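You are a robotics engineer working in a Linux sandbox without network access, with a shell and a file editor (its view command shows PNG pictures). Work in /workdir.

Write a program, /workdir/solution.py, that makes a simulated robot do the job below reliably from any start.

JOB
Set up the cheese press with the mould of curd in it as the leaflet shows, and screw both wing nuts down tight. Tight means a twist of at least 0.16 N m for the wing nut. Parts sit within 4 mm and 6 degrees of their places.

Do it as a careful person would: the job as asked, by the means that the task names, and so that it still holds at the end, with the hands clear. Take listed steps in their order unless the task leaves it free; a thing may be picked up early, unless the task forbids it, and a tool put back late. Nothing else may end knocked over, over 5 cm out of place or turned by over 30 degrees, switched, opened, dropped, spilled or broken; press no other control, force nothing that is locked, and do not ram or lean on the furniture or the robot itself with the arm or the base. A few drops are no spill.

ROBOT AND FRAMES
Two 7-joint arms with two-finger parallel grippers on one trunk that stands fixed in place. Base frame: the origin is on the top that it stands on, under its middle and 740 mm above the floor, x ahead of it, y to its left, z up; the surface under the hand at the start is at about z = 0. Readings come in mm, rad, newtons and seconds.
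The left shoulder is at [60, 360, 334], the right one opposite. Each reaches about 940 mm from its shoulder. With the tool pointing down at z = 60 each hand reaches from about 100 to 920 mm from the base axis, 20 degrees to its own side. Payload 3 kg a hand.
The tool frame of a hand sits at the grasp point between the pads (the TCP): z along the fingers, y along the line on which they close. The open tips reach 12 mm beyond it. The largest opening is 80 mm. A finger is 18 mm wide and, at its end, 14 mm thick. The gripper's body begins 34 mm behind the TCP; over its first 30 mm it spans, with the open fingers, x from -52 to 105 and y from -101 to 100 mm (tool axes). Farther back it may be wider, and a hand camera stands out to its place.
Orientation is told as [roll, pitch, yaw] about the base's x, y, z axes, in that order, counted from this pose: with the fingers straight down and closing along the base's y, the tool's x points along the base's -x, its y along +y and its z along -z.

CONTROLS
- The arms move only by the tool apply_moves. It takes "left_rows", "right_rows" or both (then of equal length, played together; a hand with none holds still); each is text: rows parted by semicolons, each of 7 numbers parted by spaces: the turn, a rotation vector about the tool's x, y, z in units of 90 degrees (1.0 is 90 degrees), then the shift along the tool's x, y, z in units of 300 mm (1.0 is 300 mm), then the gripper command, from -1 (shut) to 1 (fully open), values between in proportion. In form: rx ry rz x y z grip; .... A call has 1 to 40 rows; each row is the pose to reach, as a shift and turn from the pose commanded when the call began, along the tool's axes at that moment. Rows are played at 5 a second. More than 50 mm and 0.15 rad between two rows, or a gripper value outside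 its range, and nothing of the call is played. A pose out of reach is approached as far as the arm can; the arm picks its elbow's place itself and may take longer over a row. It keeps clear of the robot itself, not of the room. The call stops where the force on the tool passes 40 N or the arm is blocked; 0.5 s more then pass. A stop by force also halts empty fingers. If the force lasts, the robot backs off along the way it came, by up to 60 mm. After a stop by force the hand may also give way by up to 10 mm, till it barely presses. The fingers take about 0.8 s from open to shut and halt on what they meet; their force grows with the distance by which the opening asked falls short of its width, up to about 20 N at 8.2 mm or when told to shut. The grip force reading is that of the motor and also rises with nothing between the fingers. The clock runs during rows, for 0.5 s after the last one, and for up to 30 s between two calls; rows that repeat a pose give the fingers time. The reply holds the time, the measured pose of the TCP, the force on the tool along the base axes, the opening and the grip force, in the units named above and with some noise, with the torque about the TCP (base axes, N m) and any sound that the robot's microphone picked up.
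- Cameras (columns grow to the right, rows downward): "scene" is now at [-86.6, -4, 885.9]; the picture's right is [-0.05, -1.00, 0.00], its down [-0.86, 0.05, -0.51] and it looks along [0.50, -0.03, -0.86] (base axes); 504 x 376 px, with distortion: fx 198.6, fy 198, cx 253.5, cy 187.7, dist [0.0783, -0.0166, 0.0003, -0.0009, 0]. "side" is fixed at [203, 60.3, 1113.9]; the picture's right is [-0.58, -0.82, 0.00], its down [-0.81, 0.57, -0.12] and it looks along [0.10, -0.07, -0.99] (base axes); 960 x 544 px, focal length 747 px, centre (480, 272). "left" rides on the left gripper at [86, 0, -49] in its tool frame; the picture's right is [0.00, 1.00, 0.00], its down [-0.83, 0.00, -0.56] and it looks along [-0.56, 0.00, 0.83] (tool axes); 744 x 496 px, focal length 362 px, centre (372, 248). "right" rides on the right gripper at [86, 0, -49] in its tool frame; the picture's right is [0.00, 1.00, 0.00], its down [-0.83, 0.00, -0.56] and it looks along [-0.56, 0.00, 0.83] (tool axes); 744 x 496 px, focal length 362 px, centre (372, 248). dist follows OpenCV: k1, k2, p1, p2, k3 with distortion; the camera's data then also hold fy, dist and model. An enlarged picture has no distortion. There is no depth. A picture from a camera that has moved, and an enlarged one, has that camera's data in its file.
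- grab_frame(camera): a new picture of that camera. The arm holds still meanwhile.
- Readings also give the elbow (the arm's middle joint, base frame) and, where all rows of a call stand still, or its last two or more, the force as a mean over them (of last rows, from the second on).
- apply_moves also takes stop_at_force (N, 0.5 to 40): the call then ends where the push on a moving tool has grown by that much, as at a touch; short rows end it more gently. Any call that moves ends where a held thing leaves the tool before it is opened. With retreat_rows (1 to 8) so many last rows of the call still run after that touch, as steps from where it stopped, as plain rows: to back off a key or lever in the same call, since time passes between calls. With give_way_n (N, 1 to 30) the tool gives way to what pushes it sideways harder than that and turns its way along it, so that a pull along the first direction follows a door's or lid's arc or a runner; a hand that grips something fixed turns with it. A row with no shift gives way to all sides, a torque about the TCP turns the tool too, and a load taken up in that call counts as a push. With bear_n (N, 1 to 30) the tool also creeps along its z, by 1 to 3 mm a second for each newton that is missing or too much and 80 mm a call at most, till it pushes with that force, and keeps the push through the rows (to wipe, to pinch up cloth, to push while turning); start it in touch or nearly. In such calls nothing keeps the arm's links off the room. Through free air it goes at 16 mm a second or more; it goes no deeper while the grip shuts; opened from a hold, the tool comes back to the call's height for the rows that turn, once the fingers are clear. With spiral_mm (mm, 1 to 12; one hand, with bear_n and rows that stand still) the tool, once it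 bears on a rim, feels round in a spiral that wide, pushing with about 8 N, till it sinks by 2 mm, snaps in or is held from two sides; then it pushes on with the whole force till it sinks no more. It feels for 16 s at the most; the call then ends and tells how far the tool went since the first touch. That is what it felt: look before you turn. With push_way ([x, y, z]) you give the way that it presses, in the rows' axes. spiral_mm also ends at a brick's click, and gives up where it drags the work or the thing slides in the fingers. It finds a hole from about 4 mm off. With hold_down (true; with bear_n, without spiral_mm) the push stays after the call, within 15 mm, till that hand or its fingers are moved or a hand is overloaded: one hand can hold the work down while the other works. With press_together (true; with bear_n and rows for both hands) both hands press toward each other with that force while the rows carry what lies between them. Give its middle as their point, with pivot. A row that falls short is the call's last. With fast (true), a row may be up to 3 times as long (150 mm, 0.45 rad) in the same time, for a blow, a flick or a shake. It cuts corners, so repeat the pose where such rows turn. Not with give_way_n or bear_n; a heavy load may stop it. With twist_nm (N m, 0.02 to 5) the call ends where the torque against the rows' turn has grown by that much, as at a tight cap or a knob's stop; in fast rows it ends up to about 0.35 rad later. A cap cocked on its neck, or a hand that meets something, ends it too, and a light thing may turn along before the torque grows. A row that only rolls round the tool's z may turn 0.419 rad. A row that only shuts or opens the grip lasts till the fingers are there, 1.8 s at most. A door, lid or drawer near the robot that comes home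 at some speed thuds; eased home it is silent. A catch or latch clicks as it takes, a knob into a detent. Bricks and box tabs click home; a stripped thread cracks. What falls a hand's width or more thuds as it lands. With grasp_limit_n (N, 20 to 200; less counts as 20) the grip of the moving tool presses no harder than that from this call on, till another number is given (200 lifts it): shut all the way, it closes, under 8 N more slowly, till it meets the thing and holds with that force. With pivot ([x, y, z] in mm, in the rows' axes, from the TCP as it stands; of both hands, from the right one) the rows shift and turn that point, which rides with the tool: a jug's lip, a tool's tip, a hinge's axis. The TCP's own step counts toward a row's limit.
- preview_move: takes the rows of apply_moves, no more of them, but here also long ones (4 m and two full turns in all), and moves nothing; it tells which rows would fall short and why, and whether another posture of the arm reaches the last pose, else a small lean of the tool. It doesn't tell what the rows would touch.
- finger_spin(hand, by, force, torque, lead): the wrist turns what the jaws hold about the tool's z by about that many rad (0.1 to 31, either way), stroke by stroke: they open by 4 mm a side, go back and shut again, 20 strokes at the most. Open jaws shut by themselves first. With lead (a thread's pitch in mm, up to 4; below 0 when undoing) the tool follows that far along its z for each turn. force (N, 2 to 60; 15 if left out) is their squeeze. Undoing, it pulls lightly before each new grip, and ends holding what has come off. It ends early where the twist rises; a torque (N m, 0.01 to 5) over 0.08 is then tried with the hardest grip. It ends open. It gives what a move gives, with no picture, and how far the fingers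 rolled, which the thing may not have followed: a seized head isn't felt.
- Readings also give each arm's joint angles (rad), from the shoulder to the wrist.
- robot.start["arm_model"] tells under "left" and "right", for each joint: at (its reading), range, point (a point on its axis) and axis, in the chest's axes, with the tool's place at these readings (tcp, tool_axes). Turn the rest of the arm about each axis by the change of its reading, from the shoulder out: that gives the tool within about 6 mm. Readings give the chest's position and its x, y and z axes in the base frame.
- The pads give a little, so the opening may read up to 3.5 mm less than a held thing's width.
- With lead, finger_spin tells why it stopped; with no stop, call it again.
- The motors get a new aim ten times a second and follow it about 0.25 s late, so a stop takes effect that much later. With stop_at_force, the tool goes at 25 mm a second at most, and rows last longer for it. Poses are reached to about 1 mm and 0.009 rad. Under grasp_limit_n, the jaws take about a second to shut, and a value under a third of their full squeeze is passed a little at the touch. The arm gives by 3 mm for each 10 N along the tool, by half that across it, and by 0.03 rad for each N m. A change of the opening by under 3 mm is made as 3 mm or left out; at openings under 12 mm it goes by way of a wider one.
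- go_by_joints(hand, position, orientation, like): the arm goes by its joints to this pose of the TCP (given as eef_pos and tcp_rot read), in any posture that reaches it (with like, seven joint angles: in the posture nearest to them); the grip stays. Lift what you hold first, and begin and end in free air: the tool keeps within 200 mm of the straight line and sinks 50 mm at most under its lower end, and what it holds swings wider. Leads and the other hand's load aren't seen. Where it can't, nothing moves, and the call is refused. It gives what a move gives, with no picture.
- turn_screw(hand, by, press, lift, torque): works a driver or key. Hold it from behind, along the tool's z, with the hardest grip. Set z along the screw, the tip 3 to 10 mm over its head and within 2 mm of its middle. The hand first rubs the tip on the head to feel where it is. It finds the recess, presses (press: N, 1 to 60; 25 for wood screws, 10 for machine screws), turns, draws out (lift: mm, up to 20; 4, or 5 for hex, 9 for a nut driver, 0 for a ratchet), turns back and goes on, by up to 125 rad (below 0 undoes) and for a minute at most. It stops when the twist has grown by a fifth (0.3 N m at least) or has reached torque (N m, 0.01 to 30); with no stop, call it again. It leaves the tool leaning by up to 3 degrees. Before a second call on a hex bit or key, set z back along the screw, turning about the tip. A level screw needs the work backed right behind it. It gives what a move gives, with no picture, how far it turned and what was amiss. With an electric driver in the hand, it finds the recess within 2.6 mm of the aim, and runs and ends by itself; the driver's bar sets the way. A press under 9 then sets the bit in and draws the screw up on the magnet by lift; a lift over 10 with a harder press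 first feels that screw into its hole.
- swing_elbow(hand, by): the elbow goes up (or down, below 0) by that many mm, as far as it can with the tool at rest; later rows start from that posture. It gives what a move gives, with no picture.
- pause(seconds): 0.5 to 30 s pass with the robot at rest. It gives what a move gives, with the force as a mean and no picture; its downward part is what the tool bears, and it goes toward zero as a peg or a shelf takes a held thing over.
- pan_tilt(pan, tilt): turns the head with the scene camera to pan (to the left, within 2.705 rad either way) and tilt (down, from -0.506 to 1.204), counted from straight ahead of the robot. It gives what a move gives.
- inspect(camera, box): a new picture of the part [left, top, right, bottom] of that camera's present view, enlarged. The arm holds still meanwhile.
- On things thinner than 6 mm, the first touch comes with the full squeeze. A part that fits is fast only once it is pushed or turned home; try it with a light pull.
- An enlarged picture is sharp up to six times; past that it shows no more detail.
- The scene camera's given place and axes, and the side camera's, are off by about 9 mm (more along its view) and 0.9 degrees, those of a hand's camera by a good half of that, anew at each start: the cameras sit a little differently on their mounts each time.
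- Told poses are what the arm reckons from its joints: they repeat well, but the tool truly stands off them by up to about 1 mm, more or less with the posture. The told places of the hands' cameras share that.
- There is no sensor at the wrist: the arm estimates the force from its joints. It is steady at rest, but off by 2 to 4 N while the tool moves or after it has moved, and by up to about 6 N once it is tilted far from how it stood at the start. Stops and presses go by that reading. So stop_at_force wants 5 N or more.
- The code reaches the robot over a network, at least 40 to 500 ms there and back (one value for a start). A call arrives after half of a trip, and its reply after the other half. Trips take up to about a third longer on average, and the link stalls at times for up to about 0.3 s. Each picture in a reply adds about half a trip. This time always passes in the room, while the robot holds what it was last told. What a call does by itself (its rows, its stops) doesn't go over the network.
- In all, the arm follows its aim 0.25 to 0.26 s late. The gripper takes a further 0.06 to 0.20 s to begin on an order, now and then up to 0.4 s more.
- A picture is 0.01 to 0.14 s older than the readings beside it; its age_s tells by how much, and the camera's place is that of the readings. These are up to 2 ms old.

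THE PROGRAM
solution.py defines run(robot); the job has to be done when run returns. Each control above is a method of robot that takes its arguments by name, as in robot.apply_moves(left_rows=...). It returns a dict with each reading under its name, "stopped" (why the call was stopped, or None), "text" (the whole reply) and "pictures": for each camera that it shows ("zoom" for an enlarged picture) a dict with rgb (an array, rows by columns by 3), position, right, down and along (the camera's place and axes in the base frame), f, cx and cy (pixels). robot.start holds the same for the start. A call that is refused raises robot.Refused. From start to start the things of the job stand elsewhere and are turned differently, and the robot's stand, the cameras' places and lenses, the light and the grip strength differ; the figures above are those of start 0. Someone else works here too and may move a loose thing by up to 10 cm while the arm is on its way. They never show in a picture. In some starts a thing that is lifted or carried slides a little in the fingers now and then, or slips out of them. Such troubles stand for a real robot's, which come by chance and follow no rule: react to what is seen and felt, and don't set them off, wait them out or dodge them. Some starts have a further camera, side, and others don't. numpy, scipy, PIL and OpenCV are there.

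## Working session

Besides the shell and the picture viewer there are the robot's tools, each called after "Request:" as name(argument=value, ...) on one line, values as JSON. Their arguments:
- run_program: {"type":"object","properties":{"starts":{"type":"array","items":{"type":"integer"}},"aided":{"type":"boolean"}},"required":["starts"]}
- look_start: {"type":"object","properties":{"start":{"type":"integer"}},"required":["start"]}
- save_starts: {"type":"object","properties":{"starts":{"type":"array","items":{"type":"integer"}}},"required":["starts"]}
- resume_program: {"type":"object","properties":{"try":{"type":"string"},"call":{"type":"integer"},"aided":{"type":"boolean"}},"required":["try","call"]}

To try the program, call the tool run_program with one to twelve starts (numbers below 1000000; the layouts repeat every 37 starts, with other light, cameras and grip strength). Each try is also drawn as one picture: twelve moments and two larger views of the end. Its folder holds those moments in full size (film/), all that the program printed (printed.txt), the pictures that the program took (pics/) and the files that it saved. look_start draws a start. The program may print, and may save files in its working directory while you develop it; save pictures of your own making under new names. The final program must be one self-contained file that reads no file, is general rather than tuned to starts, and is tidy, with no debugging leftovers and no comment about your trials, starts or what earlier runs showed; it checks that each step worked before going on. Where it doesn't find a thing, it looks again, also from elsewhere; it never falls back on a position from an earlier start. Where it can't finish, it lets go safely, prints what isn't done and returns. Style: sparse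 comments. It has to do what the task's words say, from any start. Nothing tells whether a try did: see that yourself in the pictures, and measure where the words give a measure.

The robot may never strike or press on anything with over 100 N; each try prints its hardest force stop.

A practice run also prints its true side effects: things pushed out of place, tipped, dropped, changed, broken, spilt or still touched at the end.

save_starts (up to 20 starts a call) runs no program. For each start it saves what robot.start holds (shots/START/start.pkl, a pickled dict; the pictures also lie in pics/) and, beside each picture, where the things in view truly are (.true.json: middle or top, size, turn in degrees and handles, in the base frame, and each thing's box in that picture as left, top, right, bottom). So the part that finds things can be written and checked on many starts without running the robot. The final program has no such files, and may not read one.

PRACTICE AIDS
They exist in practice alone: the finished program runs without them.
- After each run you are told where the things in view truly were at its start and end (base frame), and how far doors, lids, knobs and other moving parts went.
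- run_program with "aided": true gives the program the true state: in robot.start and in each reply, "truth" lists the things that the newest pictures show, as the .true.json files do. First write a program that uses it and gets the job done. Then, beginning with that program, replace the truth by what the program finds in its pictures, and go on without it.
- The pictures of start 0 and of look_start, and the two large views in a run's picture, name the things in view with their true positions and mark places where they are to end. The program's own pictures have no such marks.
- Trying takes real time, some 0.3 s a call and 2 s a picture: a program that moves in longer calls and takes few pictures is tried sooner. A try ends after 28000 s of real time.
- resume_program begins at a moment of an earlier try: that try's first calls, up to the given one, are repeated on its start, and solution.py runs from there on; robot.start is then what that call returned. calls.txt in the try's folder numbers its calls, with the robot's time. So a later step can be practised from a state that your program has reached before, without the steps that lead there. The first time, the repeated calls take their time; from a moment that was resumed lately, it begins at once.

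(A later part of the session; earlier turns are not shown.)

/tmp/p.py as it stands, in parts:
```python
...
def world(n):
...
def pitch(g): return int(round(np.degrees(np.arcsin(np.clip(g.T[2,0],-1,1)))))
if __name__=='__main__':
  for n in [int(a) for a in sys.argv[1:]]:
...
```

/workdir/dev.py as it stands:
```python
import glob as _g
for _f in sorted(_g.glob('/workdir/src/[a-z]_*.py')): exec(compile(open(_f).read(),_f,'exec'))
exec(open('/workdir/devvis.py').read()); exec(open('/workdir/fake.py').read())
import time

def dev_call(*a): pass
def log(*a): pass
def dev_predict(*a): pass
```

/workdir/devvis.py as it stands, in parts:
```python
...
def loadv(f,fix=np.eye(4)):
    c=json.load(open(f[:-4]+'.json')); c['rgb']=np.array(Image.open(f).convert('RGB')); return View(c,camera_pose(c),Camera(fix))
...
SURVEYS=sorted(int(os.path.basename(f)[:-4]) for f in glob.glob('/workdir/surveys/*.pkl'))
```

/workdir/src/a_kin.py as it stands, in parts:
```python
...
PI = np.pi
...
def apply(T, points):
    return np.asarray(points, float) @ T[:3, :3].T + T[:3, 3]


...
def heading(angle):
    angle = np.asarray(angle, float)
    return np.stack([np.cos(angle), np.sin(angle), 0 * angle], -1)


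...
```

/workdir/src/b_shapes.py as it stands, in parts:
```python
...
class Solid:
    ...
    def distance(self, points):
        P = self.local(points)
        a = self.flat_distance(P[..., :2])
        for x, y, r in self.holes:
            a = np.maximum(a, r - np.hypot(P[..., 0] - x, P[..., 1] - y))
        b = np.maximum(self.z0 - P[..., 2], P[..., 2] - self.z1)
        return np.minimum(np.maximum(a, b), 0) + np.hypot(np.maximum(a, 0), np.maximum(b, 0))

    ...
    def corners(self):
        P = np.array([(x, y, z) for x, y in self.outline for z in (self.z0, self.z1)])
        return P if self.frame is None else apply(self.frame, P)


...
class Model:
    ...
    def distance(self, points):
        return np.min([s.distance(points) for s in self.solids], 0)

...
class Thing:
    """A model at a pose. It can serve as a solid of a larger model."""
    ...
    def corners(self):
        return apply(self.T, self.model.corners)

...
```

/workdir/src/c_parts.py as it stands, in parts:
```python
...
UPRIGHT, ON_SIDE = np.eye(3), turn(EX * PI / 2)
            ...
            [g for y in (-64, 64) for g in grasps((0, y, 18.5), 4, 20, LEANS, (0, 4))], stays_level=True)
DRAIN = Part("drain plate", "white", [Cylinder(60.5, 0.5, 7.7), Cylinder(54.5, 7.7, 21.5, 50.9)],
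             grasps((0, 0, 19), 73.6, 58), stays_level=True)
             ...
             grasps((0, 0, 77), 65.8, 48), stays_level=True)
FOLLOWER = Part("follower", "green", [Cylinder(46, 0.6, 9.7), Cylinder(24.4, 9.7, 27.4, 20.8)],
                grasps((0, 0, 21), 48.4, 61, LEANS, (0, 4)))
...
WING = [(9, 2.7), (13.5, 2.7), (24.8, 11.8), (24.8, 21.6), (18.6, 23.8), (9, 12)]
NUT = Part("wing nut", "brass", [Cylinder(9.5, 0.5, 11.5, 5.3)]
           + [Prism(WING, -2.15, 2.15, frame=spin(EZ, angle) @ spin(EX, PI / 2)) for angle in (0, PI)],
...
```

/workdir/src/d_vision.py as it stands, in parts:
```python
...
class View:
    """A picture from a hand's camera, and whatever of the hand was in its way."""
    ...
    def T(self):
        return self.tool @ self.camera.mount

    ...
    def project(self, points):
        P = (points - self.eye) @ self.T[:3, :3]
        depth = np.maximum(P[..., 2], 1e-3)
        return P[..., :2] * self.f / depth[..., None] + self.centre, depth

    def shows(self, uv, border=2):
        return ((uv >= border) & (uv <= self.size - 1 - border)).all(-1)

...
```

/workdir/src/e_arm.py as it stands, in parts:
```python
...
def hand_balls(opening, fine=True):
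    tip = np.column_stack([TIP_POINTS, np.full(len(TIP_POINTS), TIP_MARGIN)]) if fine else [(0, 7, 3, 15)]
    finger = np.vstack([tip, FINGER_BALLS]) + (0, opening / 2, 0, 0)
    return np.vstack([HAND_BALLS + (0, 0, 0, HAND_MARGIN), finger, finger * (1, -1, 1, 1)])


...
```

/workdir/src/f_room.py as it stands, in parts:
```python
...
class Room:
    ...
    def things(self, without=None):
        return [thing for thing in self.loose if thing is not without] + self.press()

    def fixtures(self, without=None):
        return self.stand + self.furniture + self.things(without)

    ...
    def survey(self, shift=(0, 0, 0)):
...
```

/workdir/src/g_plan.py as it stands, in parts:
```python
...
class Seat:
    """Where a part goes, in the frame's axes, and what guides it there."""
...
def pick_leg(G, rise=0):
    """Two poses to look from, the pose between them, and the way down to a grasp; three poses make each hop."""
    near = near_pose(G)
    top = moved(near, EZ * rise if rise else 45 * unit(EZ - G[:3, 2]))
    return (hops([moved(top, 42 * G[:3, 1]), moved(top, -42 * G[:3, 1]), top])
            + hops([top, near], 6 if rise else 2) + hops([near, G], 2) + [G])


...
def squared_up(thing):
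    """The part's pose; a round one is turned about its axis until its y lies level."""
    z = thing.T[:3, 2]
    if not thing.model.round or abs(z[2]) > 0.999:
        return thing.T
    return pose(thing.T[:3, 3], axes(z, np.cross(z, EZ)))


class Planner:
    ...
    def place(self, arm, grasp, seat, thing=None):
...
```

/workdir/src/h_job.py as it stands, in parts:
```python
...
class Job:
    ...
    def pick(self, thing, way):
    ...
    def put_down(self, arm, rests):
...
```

View /workdir/runs/024_start0/film.png

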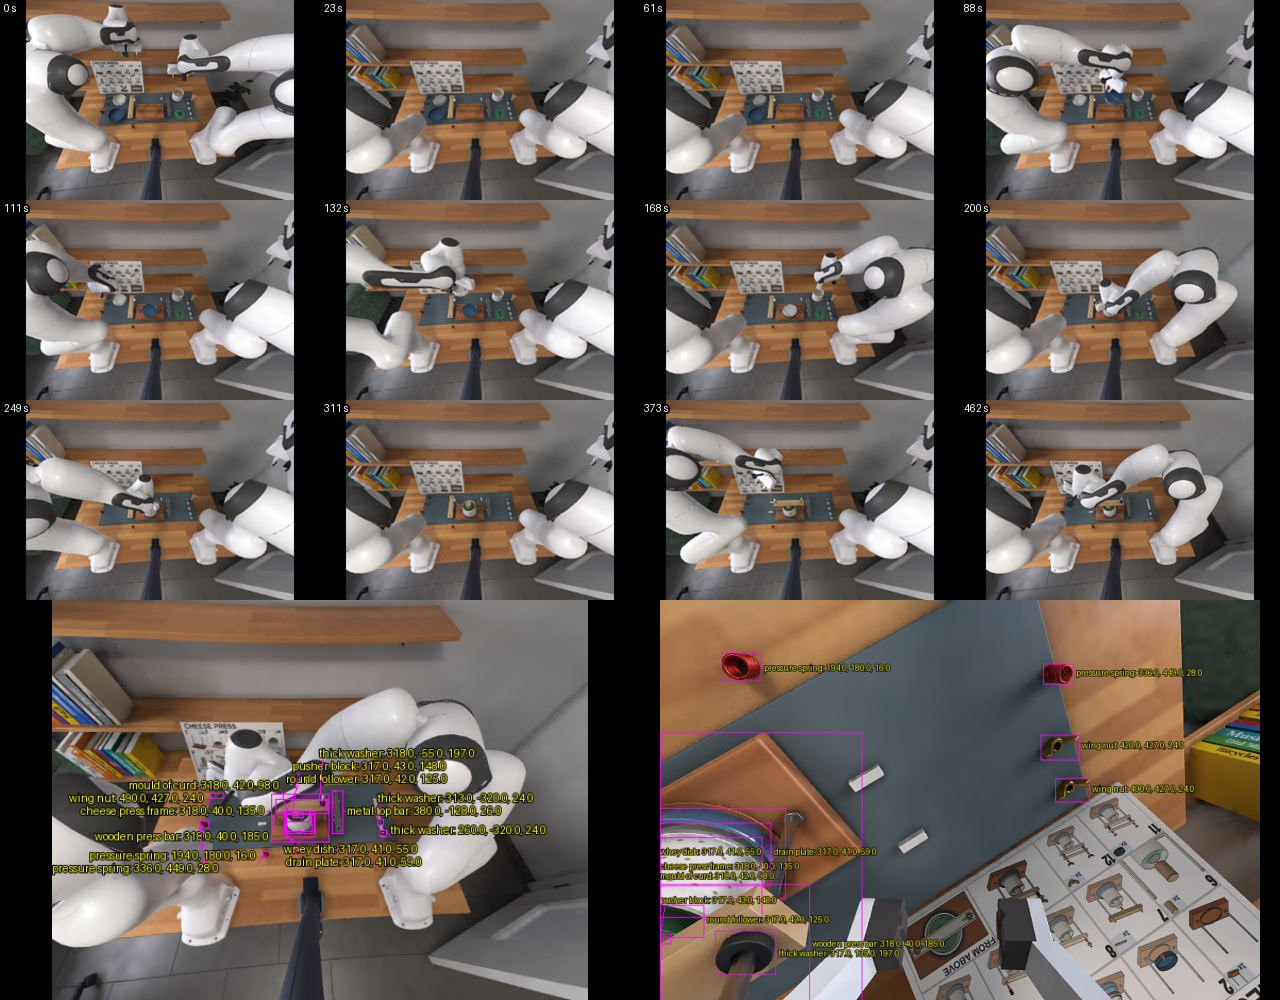

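```bash
cd /workdir && cat > /tmp/d.py <<'E'
src=open('/tmp/p.py').read().split("if __name__")[0]; exec(src)
def stage(n,k):
    r=world(n)
    for i in range(k):
        s=Seat(i,r.stacked); c=[t for t in r.loose if t.model is s.part]
        if c: r.loose.remove(c[0])
        r.stacked.append(Thing(s.part,s.T))
    return r,Planner(r),Seat(k,r.stacked)
if __name__=='__main__':
  for n,k in ((4,4),(5,4),(2,5),(5,10),(7,10)):
    r,P,seat=stage(n,k); th=[t for t in r.loose if t.model is seat.part][0]
    print(n,seat.part.name,th.middle,th.T[:3,2],'frame',r.frame.T[:3,3],r.frame.T[:3,0])
    for g in seat.part.holds:
        print('  ',pitch(g),[(a.side[0],round(P.pick(a,g,th).cost,1),round(P.place(a,g,seat,th).cost,1),round(P.put_down(a,g,[UPRIGHT],th).cost,1)) for a in r.arms])
E
OMP_NUM_THREADS=1 python3 /tmp/d.py 2>&1 | sed 's/np.float64//g'
```

```text
4 pusher [ 559. -355.   20.] [-0.035  0.999  0.   ] frame [304.   72.   10.4] [-0.999  0.035  0.   ]
   0 [('l', inf, (0.4), (1.0)), ('r', inf, (0.4), (0.7))]
   15 [('l', inf, (0.3), (1.0)), ('r', inf, (0.4), (0.6))]
   -15 [('l', inf, (0.4), (1.0)), ('r', inf, (0.4), (0.7))]
   30 [('l', inf, (0.9), (1.0)), ('r', inf, (0.7), (0.4))]
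   -25 [('l', inf, inf, (1.1)), ('r', inf, inf, (0.5))]
   42 [('l', inf, (0.6), (1.2)), ('r', inf, (0.5), (0.6))]
   62 [('l', inf, (0.7), (1.5)), ('r', inf, (0.7), (0.9))]
   -45 [('l', inf, (0.7), (1.7)), ('r', inf, (0.6), (1.4))]
   -60 [('l', inf, (0.7), inf), ('r', inf, (0.7), inf)]
   75 [('l', inf, inf, inf), ('r', inf, inf, inf)]
   90 [('l', inf, inf, inf), ('r', inf, inf, inf)]
5 pusher [ 471. -418.   20.] [0.999 0.052 0.   ] frame [307.    1.   12.4] [ 0.982 -0.191  0.   ]
   0 [('l', inf, (0.4), (1.0)), ('r', inf, (0.5), (0.7))]
   15 [('l', inf, (0.3), (1.0)), ('r', inf, (0.3), (0.6))]
   -15 [('l', inf, (0.5), (1.0)), ('r', inf, (0.4), (0.7))]
   30 [('l', inf, (0.6), (1.1)), ('r', inf, (0.8), (0.4))]
   -25 [('l', inf, inf, (1.1)), ('r', inf, inf, (0.5))]
   42 [('l', inf, (0.6), (1.2)), ('r', inf, (0.5), (0.6))]
   62 [('l', inf, (0.8), (1.5)), ('r', inf, (0.8), (0.9))]
   -45 [('l', inf, (0.7), inf), ('r', inf, (0.6), inf)]
   -60 [('l', inf, (0.8), inf), ('r', inf, (0.7), inf)]
   75 [('l', inf, inf, inf), ('r', inf, inf, inf)]
   90 [('l', inf, inf, inf), ('r', inf, inf, inf)]
2 wooden bar [380. 208.  31.] [0. 0. 1.] frame [313.   67.   12.4] [ 0.996 -0.087  0.   ]
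   28 [('l', inf, (0.3), inf), ('r', inf, (0.4), inf)]
   18 [('l', (0.9), inf, inf), ('r', (1.2), inf, inf)]
5 metal bar [ 380. -128.   26.] [0. 0. 1.] frame [307.    1.   12.4] [ 0.982 -0.191  0.   ]
   26 [('l', inf, (0.5), inf), ('r', inf, (0.7), inf)]
   0 [('l', inf, (0.5), inf), ('r', inf, (0.4), inf)]
   12 [('l', inf, (0.3), inf), ('r', inf, (0.4), inf)]
7 metal bar [ 320. -164.   26.] [0. 0. 1.] frame [260.    5.   12.4] [-0.017 -1.     0.   ]
   26 [('l', inf, (0.8), inf), ('r', inf, (0.8), inf)]
   0 [('l', inf, (0.9), inf), ('r', inf, (0.9), inf)]
   12 [('l', inf, (0.8), inf), ('r', inf, (0.8), inf)]
```

```bash
cd /workdir && cat > /tmp/d2.py <<'E'
exec(open('/tmp/d.py').read().split("if __name__=='__main__':\n  for n,k")[0])
def why(r,G,g,th):
    balls=hand_balls(g.ajar); pts=apply(G,balls[:,:3]); best=(99,)
    for i,o in enumerate(r.fixtures(th)+[th]):
        d=o.distance(pts)-balls[:,3]; k=d.argmin()
        if d[k]<best[0]: best=(round(d[k],1),getattr(o.model,'name',i),balls[k].round())
    return best
if __name__=='__main__':
  for n,k in ((4,4),(2,5),(5,10),(7,10)):
    r,P,seat=stage(n,k); th=[t for t in r.loose if t.model is seat.part][0]
    for g in seat.part.holds:
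        poses=[G for G in squared_up(th)@th.model.alike@g.T if G[2,2]<-.3 and abs(G[2,1])<.1]
        for G in poses[:2]: print(n,pitch(g),G[:3,3].round(),why(r,G,g,th),min(why(r,T,g,th)[:2] for T in pick_leg(G)))
E
OMP_NUM_THREADS=1 python3 /tmp/d2.py 2>&1 | sed 's/np.float64//g'
```

```text
4 30 [ 558. -338.   22.] ((-43.6), 3, array([ 90.,   0., -56.,  22.])) ((-43.6), 3)
4 30 [ 560. -372.   21.] ((-43.6), 3, array([ 90.,   0., -56.,  22.])) ((-43.6), 3)
4 -25 [ 558. -338.   21.] ((-10.0), 3, array([-44.,  -7., -44.,  10.])) ((-10.0), 3)
4 -25 [ 560. -372.   21.] ((-10.0), 3, array([-44.,  -7., -44.,  10.])) ((-10.0), 3)
4 42 [ 558. -338.   22.] ((-29.4), 3, array([ 90.,   0., -56.,  22.])) ((-29.4), 3)
4 42 [ 560. -372.   22.] ((-29.4), 3, array([ 90.,   0., -56.,  22.])) ((-29.4), 3)
4 62 [ 558. -339.   23.] ((-5.4), 5, array([  9., -37.,  12.,   1.])) ((-5.4), 5)
4 62 [ 560. -371.   23.] ((-4.1), 5, array([ 9., 37., 12.,  1.])) ((-4.1), 5)
4 -45 [ 558. -338.   22.] ((-5.9), 5, array([-9., 42., 12.,  1.])) ((-5.9), 5)
4 -45 [ 560. -372.   22.] ((-5.9), 5, array([ -9., -37.,  12.,   1.])) ((-5.9), 5)
4 -60 [ 558. -339.   23.] ((-5.5), 5, array([-9., 37., 12.,  1.])) ((-5.5), 5)
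4 -60 [ 560. -371.   23.] ((-4.6), 5, array([ -9., -37.,  12.,   1.])) ((-4.6), 5)
4 75 [ 558. -340.   23.] ((-4.2), 5, array([  9., -37.,  12.,   1.])) ((-4.2), 5)
4 75 [ 560. -370.   23.] ((-3.1), 5, array([ 4., 37., 12.,  1.])) ((-3.1), 5)
4 90 [ 558. -341.   23.] ((-2.2), 5, array([ -9., -33.,  12.,   1.])) ((-2.2), 5)
4 90 [ 560. -369.   23.] ((-2.2), 5, array([ 4., 37., 12.,  1.])) ((-2.2), 5)
2 28 [365. 208.  38.] ((6.1), 'wooden bar', array([-44.,  -7., -44.,  10.])) ((-2.0), 'frame')
2 28 [395. 208.  38.] ((-1.8), 'mould', array([ -13.,   70., -120.,   24.])) ((-4.6), 'pusher')
2 18 [359. 208.  37.] ((6.9), 'whey dish', array([  0., -82., -54.,  23.])) ((1.9), 'frame')
2 18 [401. 208.  37.] ((7.3), 'mould', array([ -13.,   70., -120.,   24.])) ((7.3), 'mould')
5 26 [ 369. -128.   29.] ((-4.7), 'frame', array([  0.,  35., -13.,   9.])) ((-29.7), 'wooden bar')
5 26 [ 391. -128.   29.] ((-12.0), 'mould', array([ -13.,  -70., -120.,   24.])) ((-29.7), 'wooden bar')
5 0 [ 360. -128.   29.] ((-5.4), 'whey dish', array([  0.,  82., -54.,  23.])) ((-32.1), 'wooden bar')
5 0 [ 400. -128.   29.] ((-8.1), 'frame', array([  0., -35., -13.,   9.])) ((-30.4), 'wooden bar')
5 12 [ 361. -128.   29.] ((-2.5), 'frame', array([  0.,  35., -13.,   9.])) ((-34.2), 'wooden bar')
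5 12 [ 399. -128.   29.] ((-8.4), 'frame', array([  0., -35., -13.,   9.])) ((-34.2), 'wooden bar')
7 26 [ 309. -164.   29.] ((0.8), 5, array([-9., 23., 12.,  1.])) ((-8.7), 'wooden bar')
7 26 [ 331. -164.   29.] ((-19.1), 'frame', array([ -13.,  -70., -120.,   24.])) ((-31.6), 'spring')
7 0 [ 300. -164.   29.] ((0.9), 'wooden bar', array([   0.,    0., -160.,   54.])) ((-14.1), 'wooden bar')
7 0 [ 340. -164.   29.] ((3.3), 'frame', array([  0., -39., -22.,  10.])) ((3.3), 'frame')
7 12 [ 301. -164.   29.] ((2.1), 5, array([-9., 23., 12.,  1.])) ((-9.1), 'wooden bar')
7 12 [ 339. -164.   29.] ((0.9), 'wooden bar', array([   0.,    0., -160.,   54.])) ((-4.2), 'wooden bar')
```

```bash
cd /workdir; grep -v -i -E "warn|r.loose" /tmp/p.out | python3 -c "
import sys
for l in sys.stdin:
    p=l.strip().split(' | '); print(p[0],' | '.join(x for x in p[1:] if 'FAIL' in x or x.count('~')>2 or 'unseen' in x), p[0].endswith('skip'))
" | sed 's/ False//'
```

```text
0  
1  spri FAIL@[197. 439.  10.]
2  wood FAIL@[380. 208.  31.] | wing FAIL@[427. 470.  11.] | wing FAIL@[500. 475.  12.] 39
3  spri FAIL@[120. 105.  16.] | spri FAIL@[310. 440.  10.] | meta FAIL@[ 330. -178.   26.] | wing l1.3p56~10 r1.0p-8~0 r1.0p-8~0 r1.0p-8~0 40
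4  push FAIL@[ 559. -355.   20.] | wood FAIL@[374. 211.  31.] | wing l1.0p64~17 l1.0p24~nan l0.8p16~nan l0.8p16~nan 40
5  push FAIL@[ 471. -418.   20.] | meta FAIL@[ 380. -128.   26.]
6  push FAIL@[ 566. -254.   20.] | spri FAIL@[193. 282.  10.] | spri FAIL@[309. 587.  10.]
7  push FAIL@[ 340. -450.   20.] | meta FAIL@[ 320. -164.   26.] | wing l1.1p0~90 r1.1p0~90 l1.8p56~10 l1.0p40~nan 42
8  push FAIL@[526. -92.  20.] | meta FAIL@[ 328. -176.   26.]
9  spri FAIL@[111. 163.  16.] | spri FAIL@[265. 433.  10.] | meta FAIL@[ 330. -178.   26.] | wing FAIL@[367. 417.  10.] 28
10  wing FAIL@[495. 372.  11.] 25
11  foll r1.4p42~0 r1.0p0~0 r1.0p0~0 r1.0p0~0 | meta FAIL@[ 380. -328.   26.]
12  drai r0.9p0~0 r0.9p0~0 r0.9p0~0 r0.9p0~0 | meta FAIL@[ 330. -278.   26.] | wing r1.0p16~nan r1.1p-16~nan r1.1p-16~nan r1.1p-16~nan 41
13  foll FAIL@[ 186. -354.   20.] | push FAIL@[ 509. -559.   20.] | wing FAIL@[380. 321.  11.] 27
14  spri FAIL@[343. 487.  10.]
15  
16  push FAIL@[ 312. -413.   20.] | wing l0.5p-80~90 r0.8p72~17 r0.7p16~nan r0.5p16~nan | wing r0.5p16~nan r0.5p16~nan r0.5p16~nan r0.5p16~nan 46
17  spri FAIL@[177. 407.  16.]
18  
19  push FAIL@[ 435. -519.   20.] | wood FAIL@[380. 108.  31.]
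20  spri FAIL@[369. 487.  10.] | wing l0.6p0~90 l1.0p64~17 l0.6p48~0 l0.6p48~0 | wing l0.6p48~0 l0.6p48~0 l0.6p48~0 l0.6p48~0 51
```

```bash
cd /workdir
cat > /tmp/map.py <<'E'
exec(open('/tmp/d.py').read().split("if __name__=='__main__':\n  for n,k")[0])
COL={'frame':(60,90,170),'whey dish':(200,120,40),'drain plate':(160,160,160),'mould':(0,190,190),'follower':(40,160,40),'pusher':(0,130,255),'wooden bar':(90,170,220),'metal bar':(90,90,90),'washer':(0,0,0),'spring':(0,0,255),'wing nut':(200,0,200)}
def top(r,title,k=.3):
    im=np.full((int(800*k),int(1400*k),3),255,np.uint8); px=lambda P:np.rint(np.c_[(700-P[:,1])*k,(720-P[:,0])*k]*8).astype(np.int32)
    for t in r.stand+r.furniture[1:3]+r.things():
        for s in t.model.solids:
            n=getattr(t.model,'name',None); h=cv2.convexHull(px(apply(t.T,s.corners())))
            if n in('spring','wing nut','pusher') and t.T[2,2]<.9: cv2.fillConvexPoly(im,h,COL[n],cv2.LINE_AA,3)
            else: cv2.polylines(im,[h],True,COL.get(n,(190,190,190)),1,cv2.LINE_AA,3)
    cv2.putText(im,str(title),(3,16),0,.6,(0,0,0),2); cv2.rectangle(im,(0,0),im.shape[1::-1],(0,0,0)); return im
if __name__=='__main__':
    ims=[top(world(int(a)),a) for a in sys.argv[1:] if world(int(a))]
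    while len(ims)%4: ims.append(ims[0]*0)
    cv2.imwrite('/tmp/map.png',np.vstack([np.hstack(ims[i:i+4]) for i in range(0,len(ims),4)]))
E
OMP_NUM_THREADS=1 python3 /tmp/map.py 1 2 3 4 5 6 7 8 9 10 11 12 13 14 16 17 19 20 21 22
```

```text
(no output)
```

View /tmp/map.png

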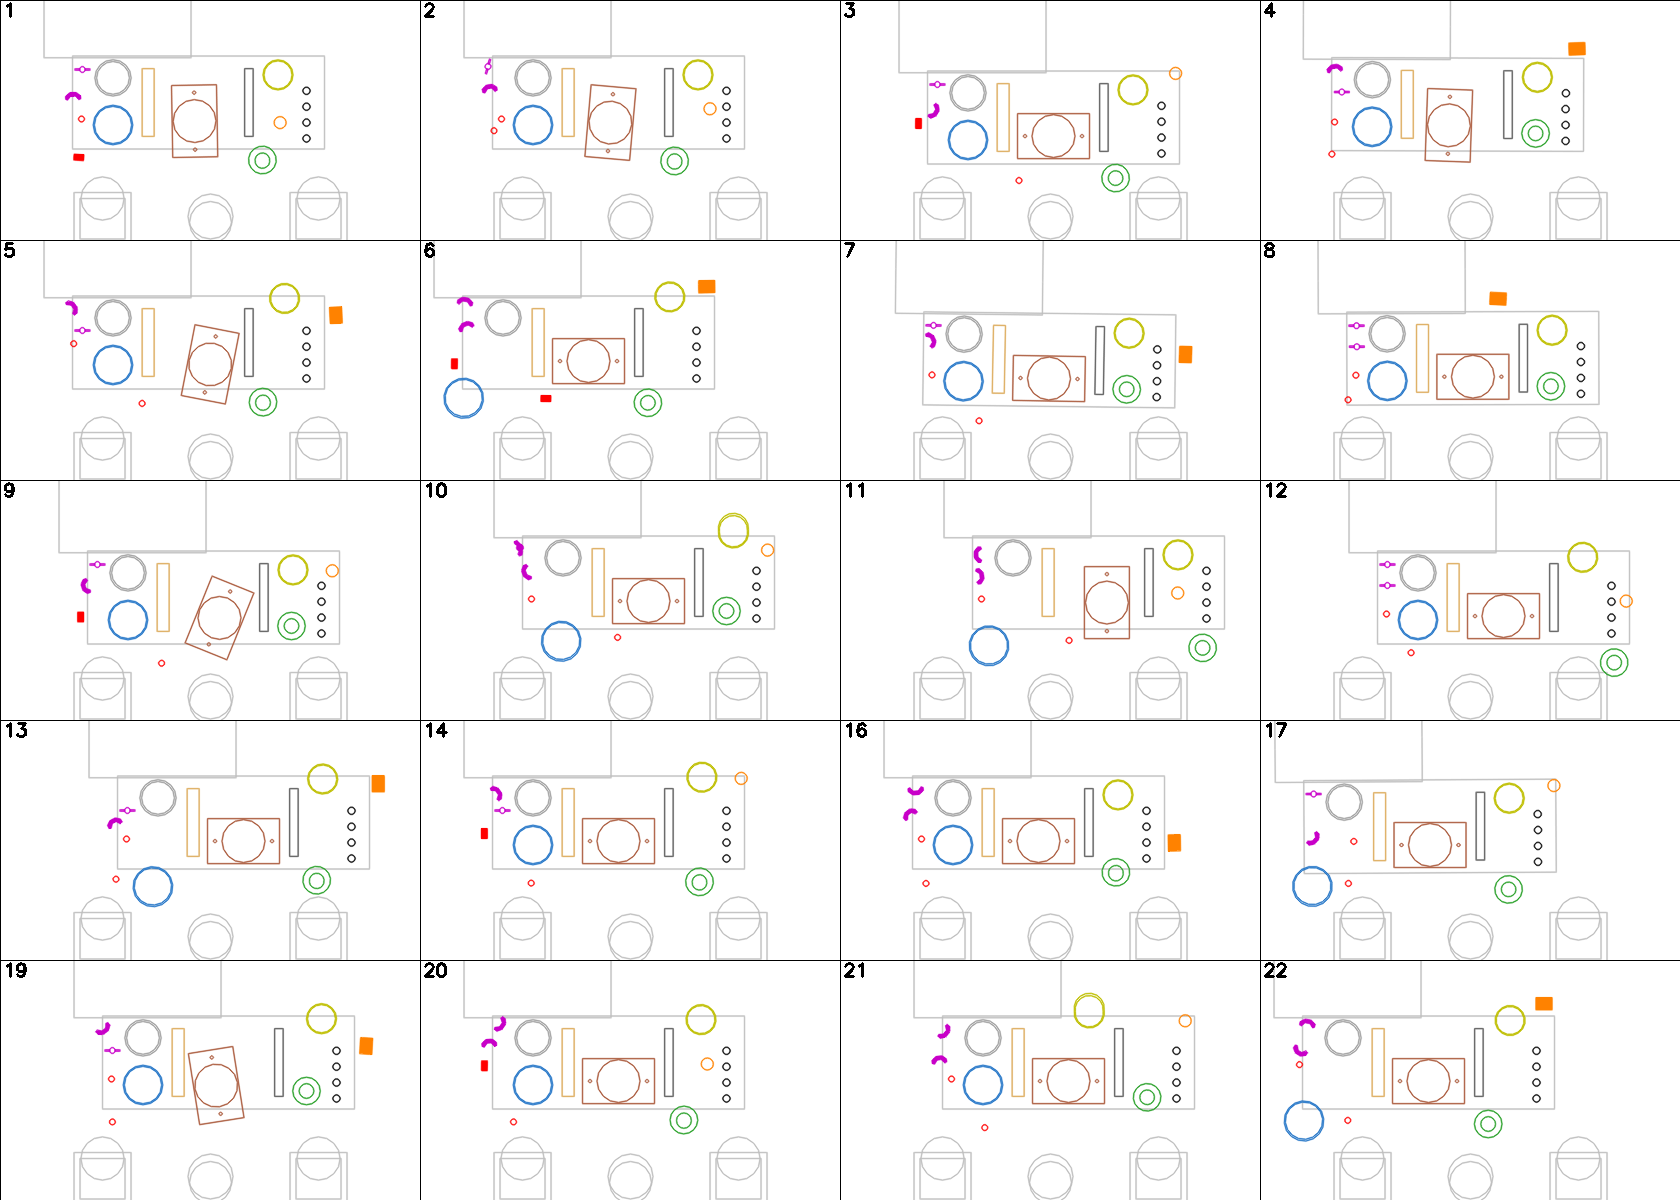

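```bash
cd /workdir && pkill -f /tmp/p.py; cat > /tmp/m.py <<'E'
exec(open('dev.py').read())
ims=[]
for f in ['start0/pics/000_side.png','shots/9/pics/000_side.png','shots/3/pics/000_side.png']:
    if not os.path.exists(f): continue
    v=loadv(f); im=v.rgb.copy()
    for z,r in((0,75),(170,75),(400,40),(700,40)):
        uv=v.project(heading(np.arange(40)*PI/20)*r+(0,0,z))[0]
        for p in uv: cv2.circle(im,tuple(p.astype(int)),1,(255,0,0),-1)
    ims.append(im[200:,200:800])
for n in SURVEYS[:40]:
    d,c,vs=survey(n)
    for v in vs:
        uv,dp=v.project(np.array([[0,0,60.]]))
        if v.shows(uv,10).all() and dp[0]>10 and len(ims)<4:
            im=v.rgb.copy()
            for z,r in((0,75),(170,75),(170,30)):
                for p in v.project(heading(np.arange(40)*PI/20)*r+(0,0,z))[0]: cv2.circle(im,tuple(p.astype(int)),1,(255,0,0),-1)
            ims.append(cv2.resize(im,(600,344))); break
print(len(ims))
while len(ims)<4: ims.append(ims[0]*0)
Image.fromarray(np.vstack([np.hstack(ims[:2]),np.hstack(ims[2:4])])).save('/tmp/m.png')
E
python3 /tmp/m.py
```

```text
4
```

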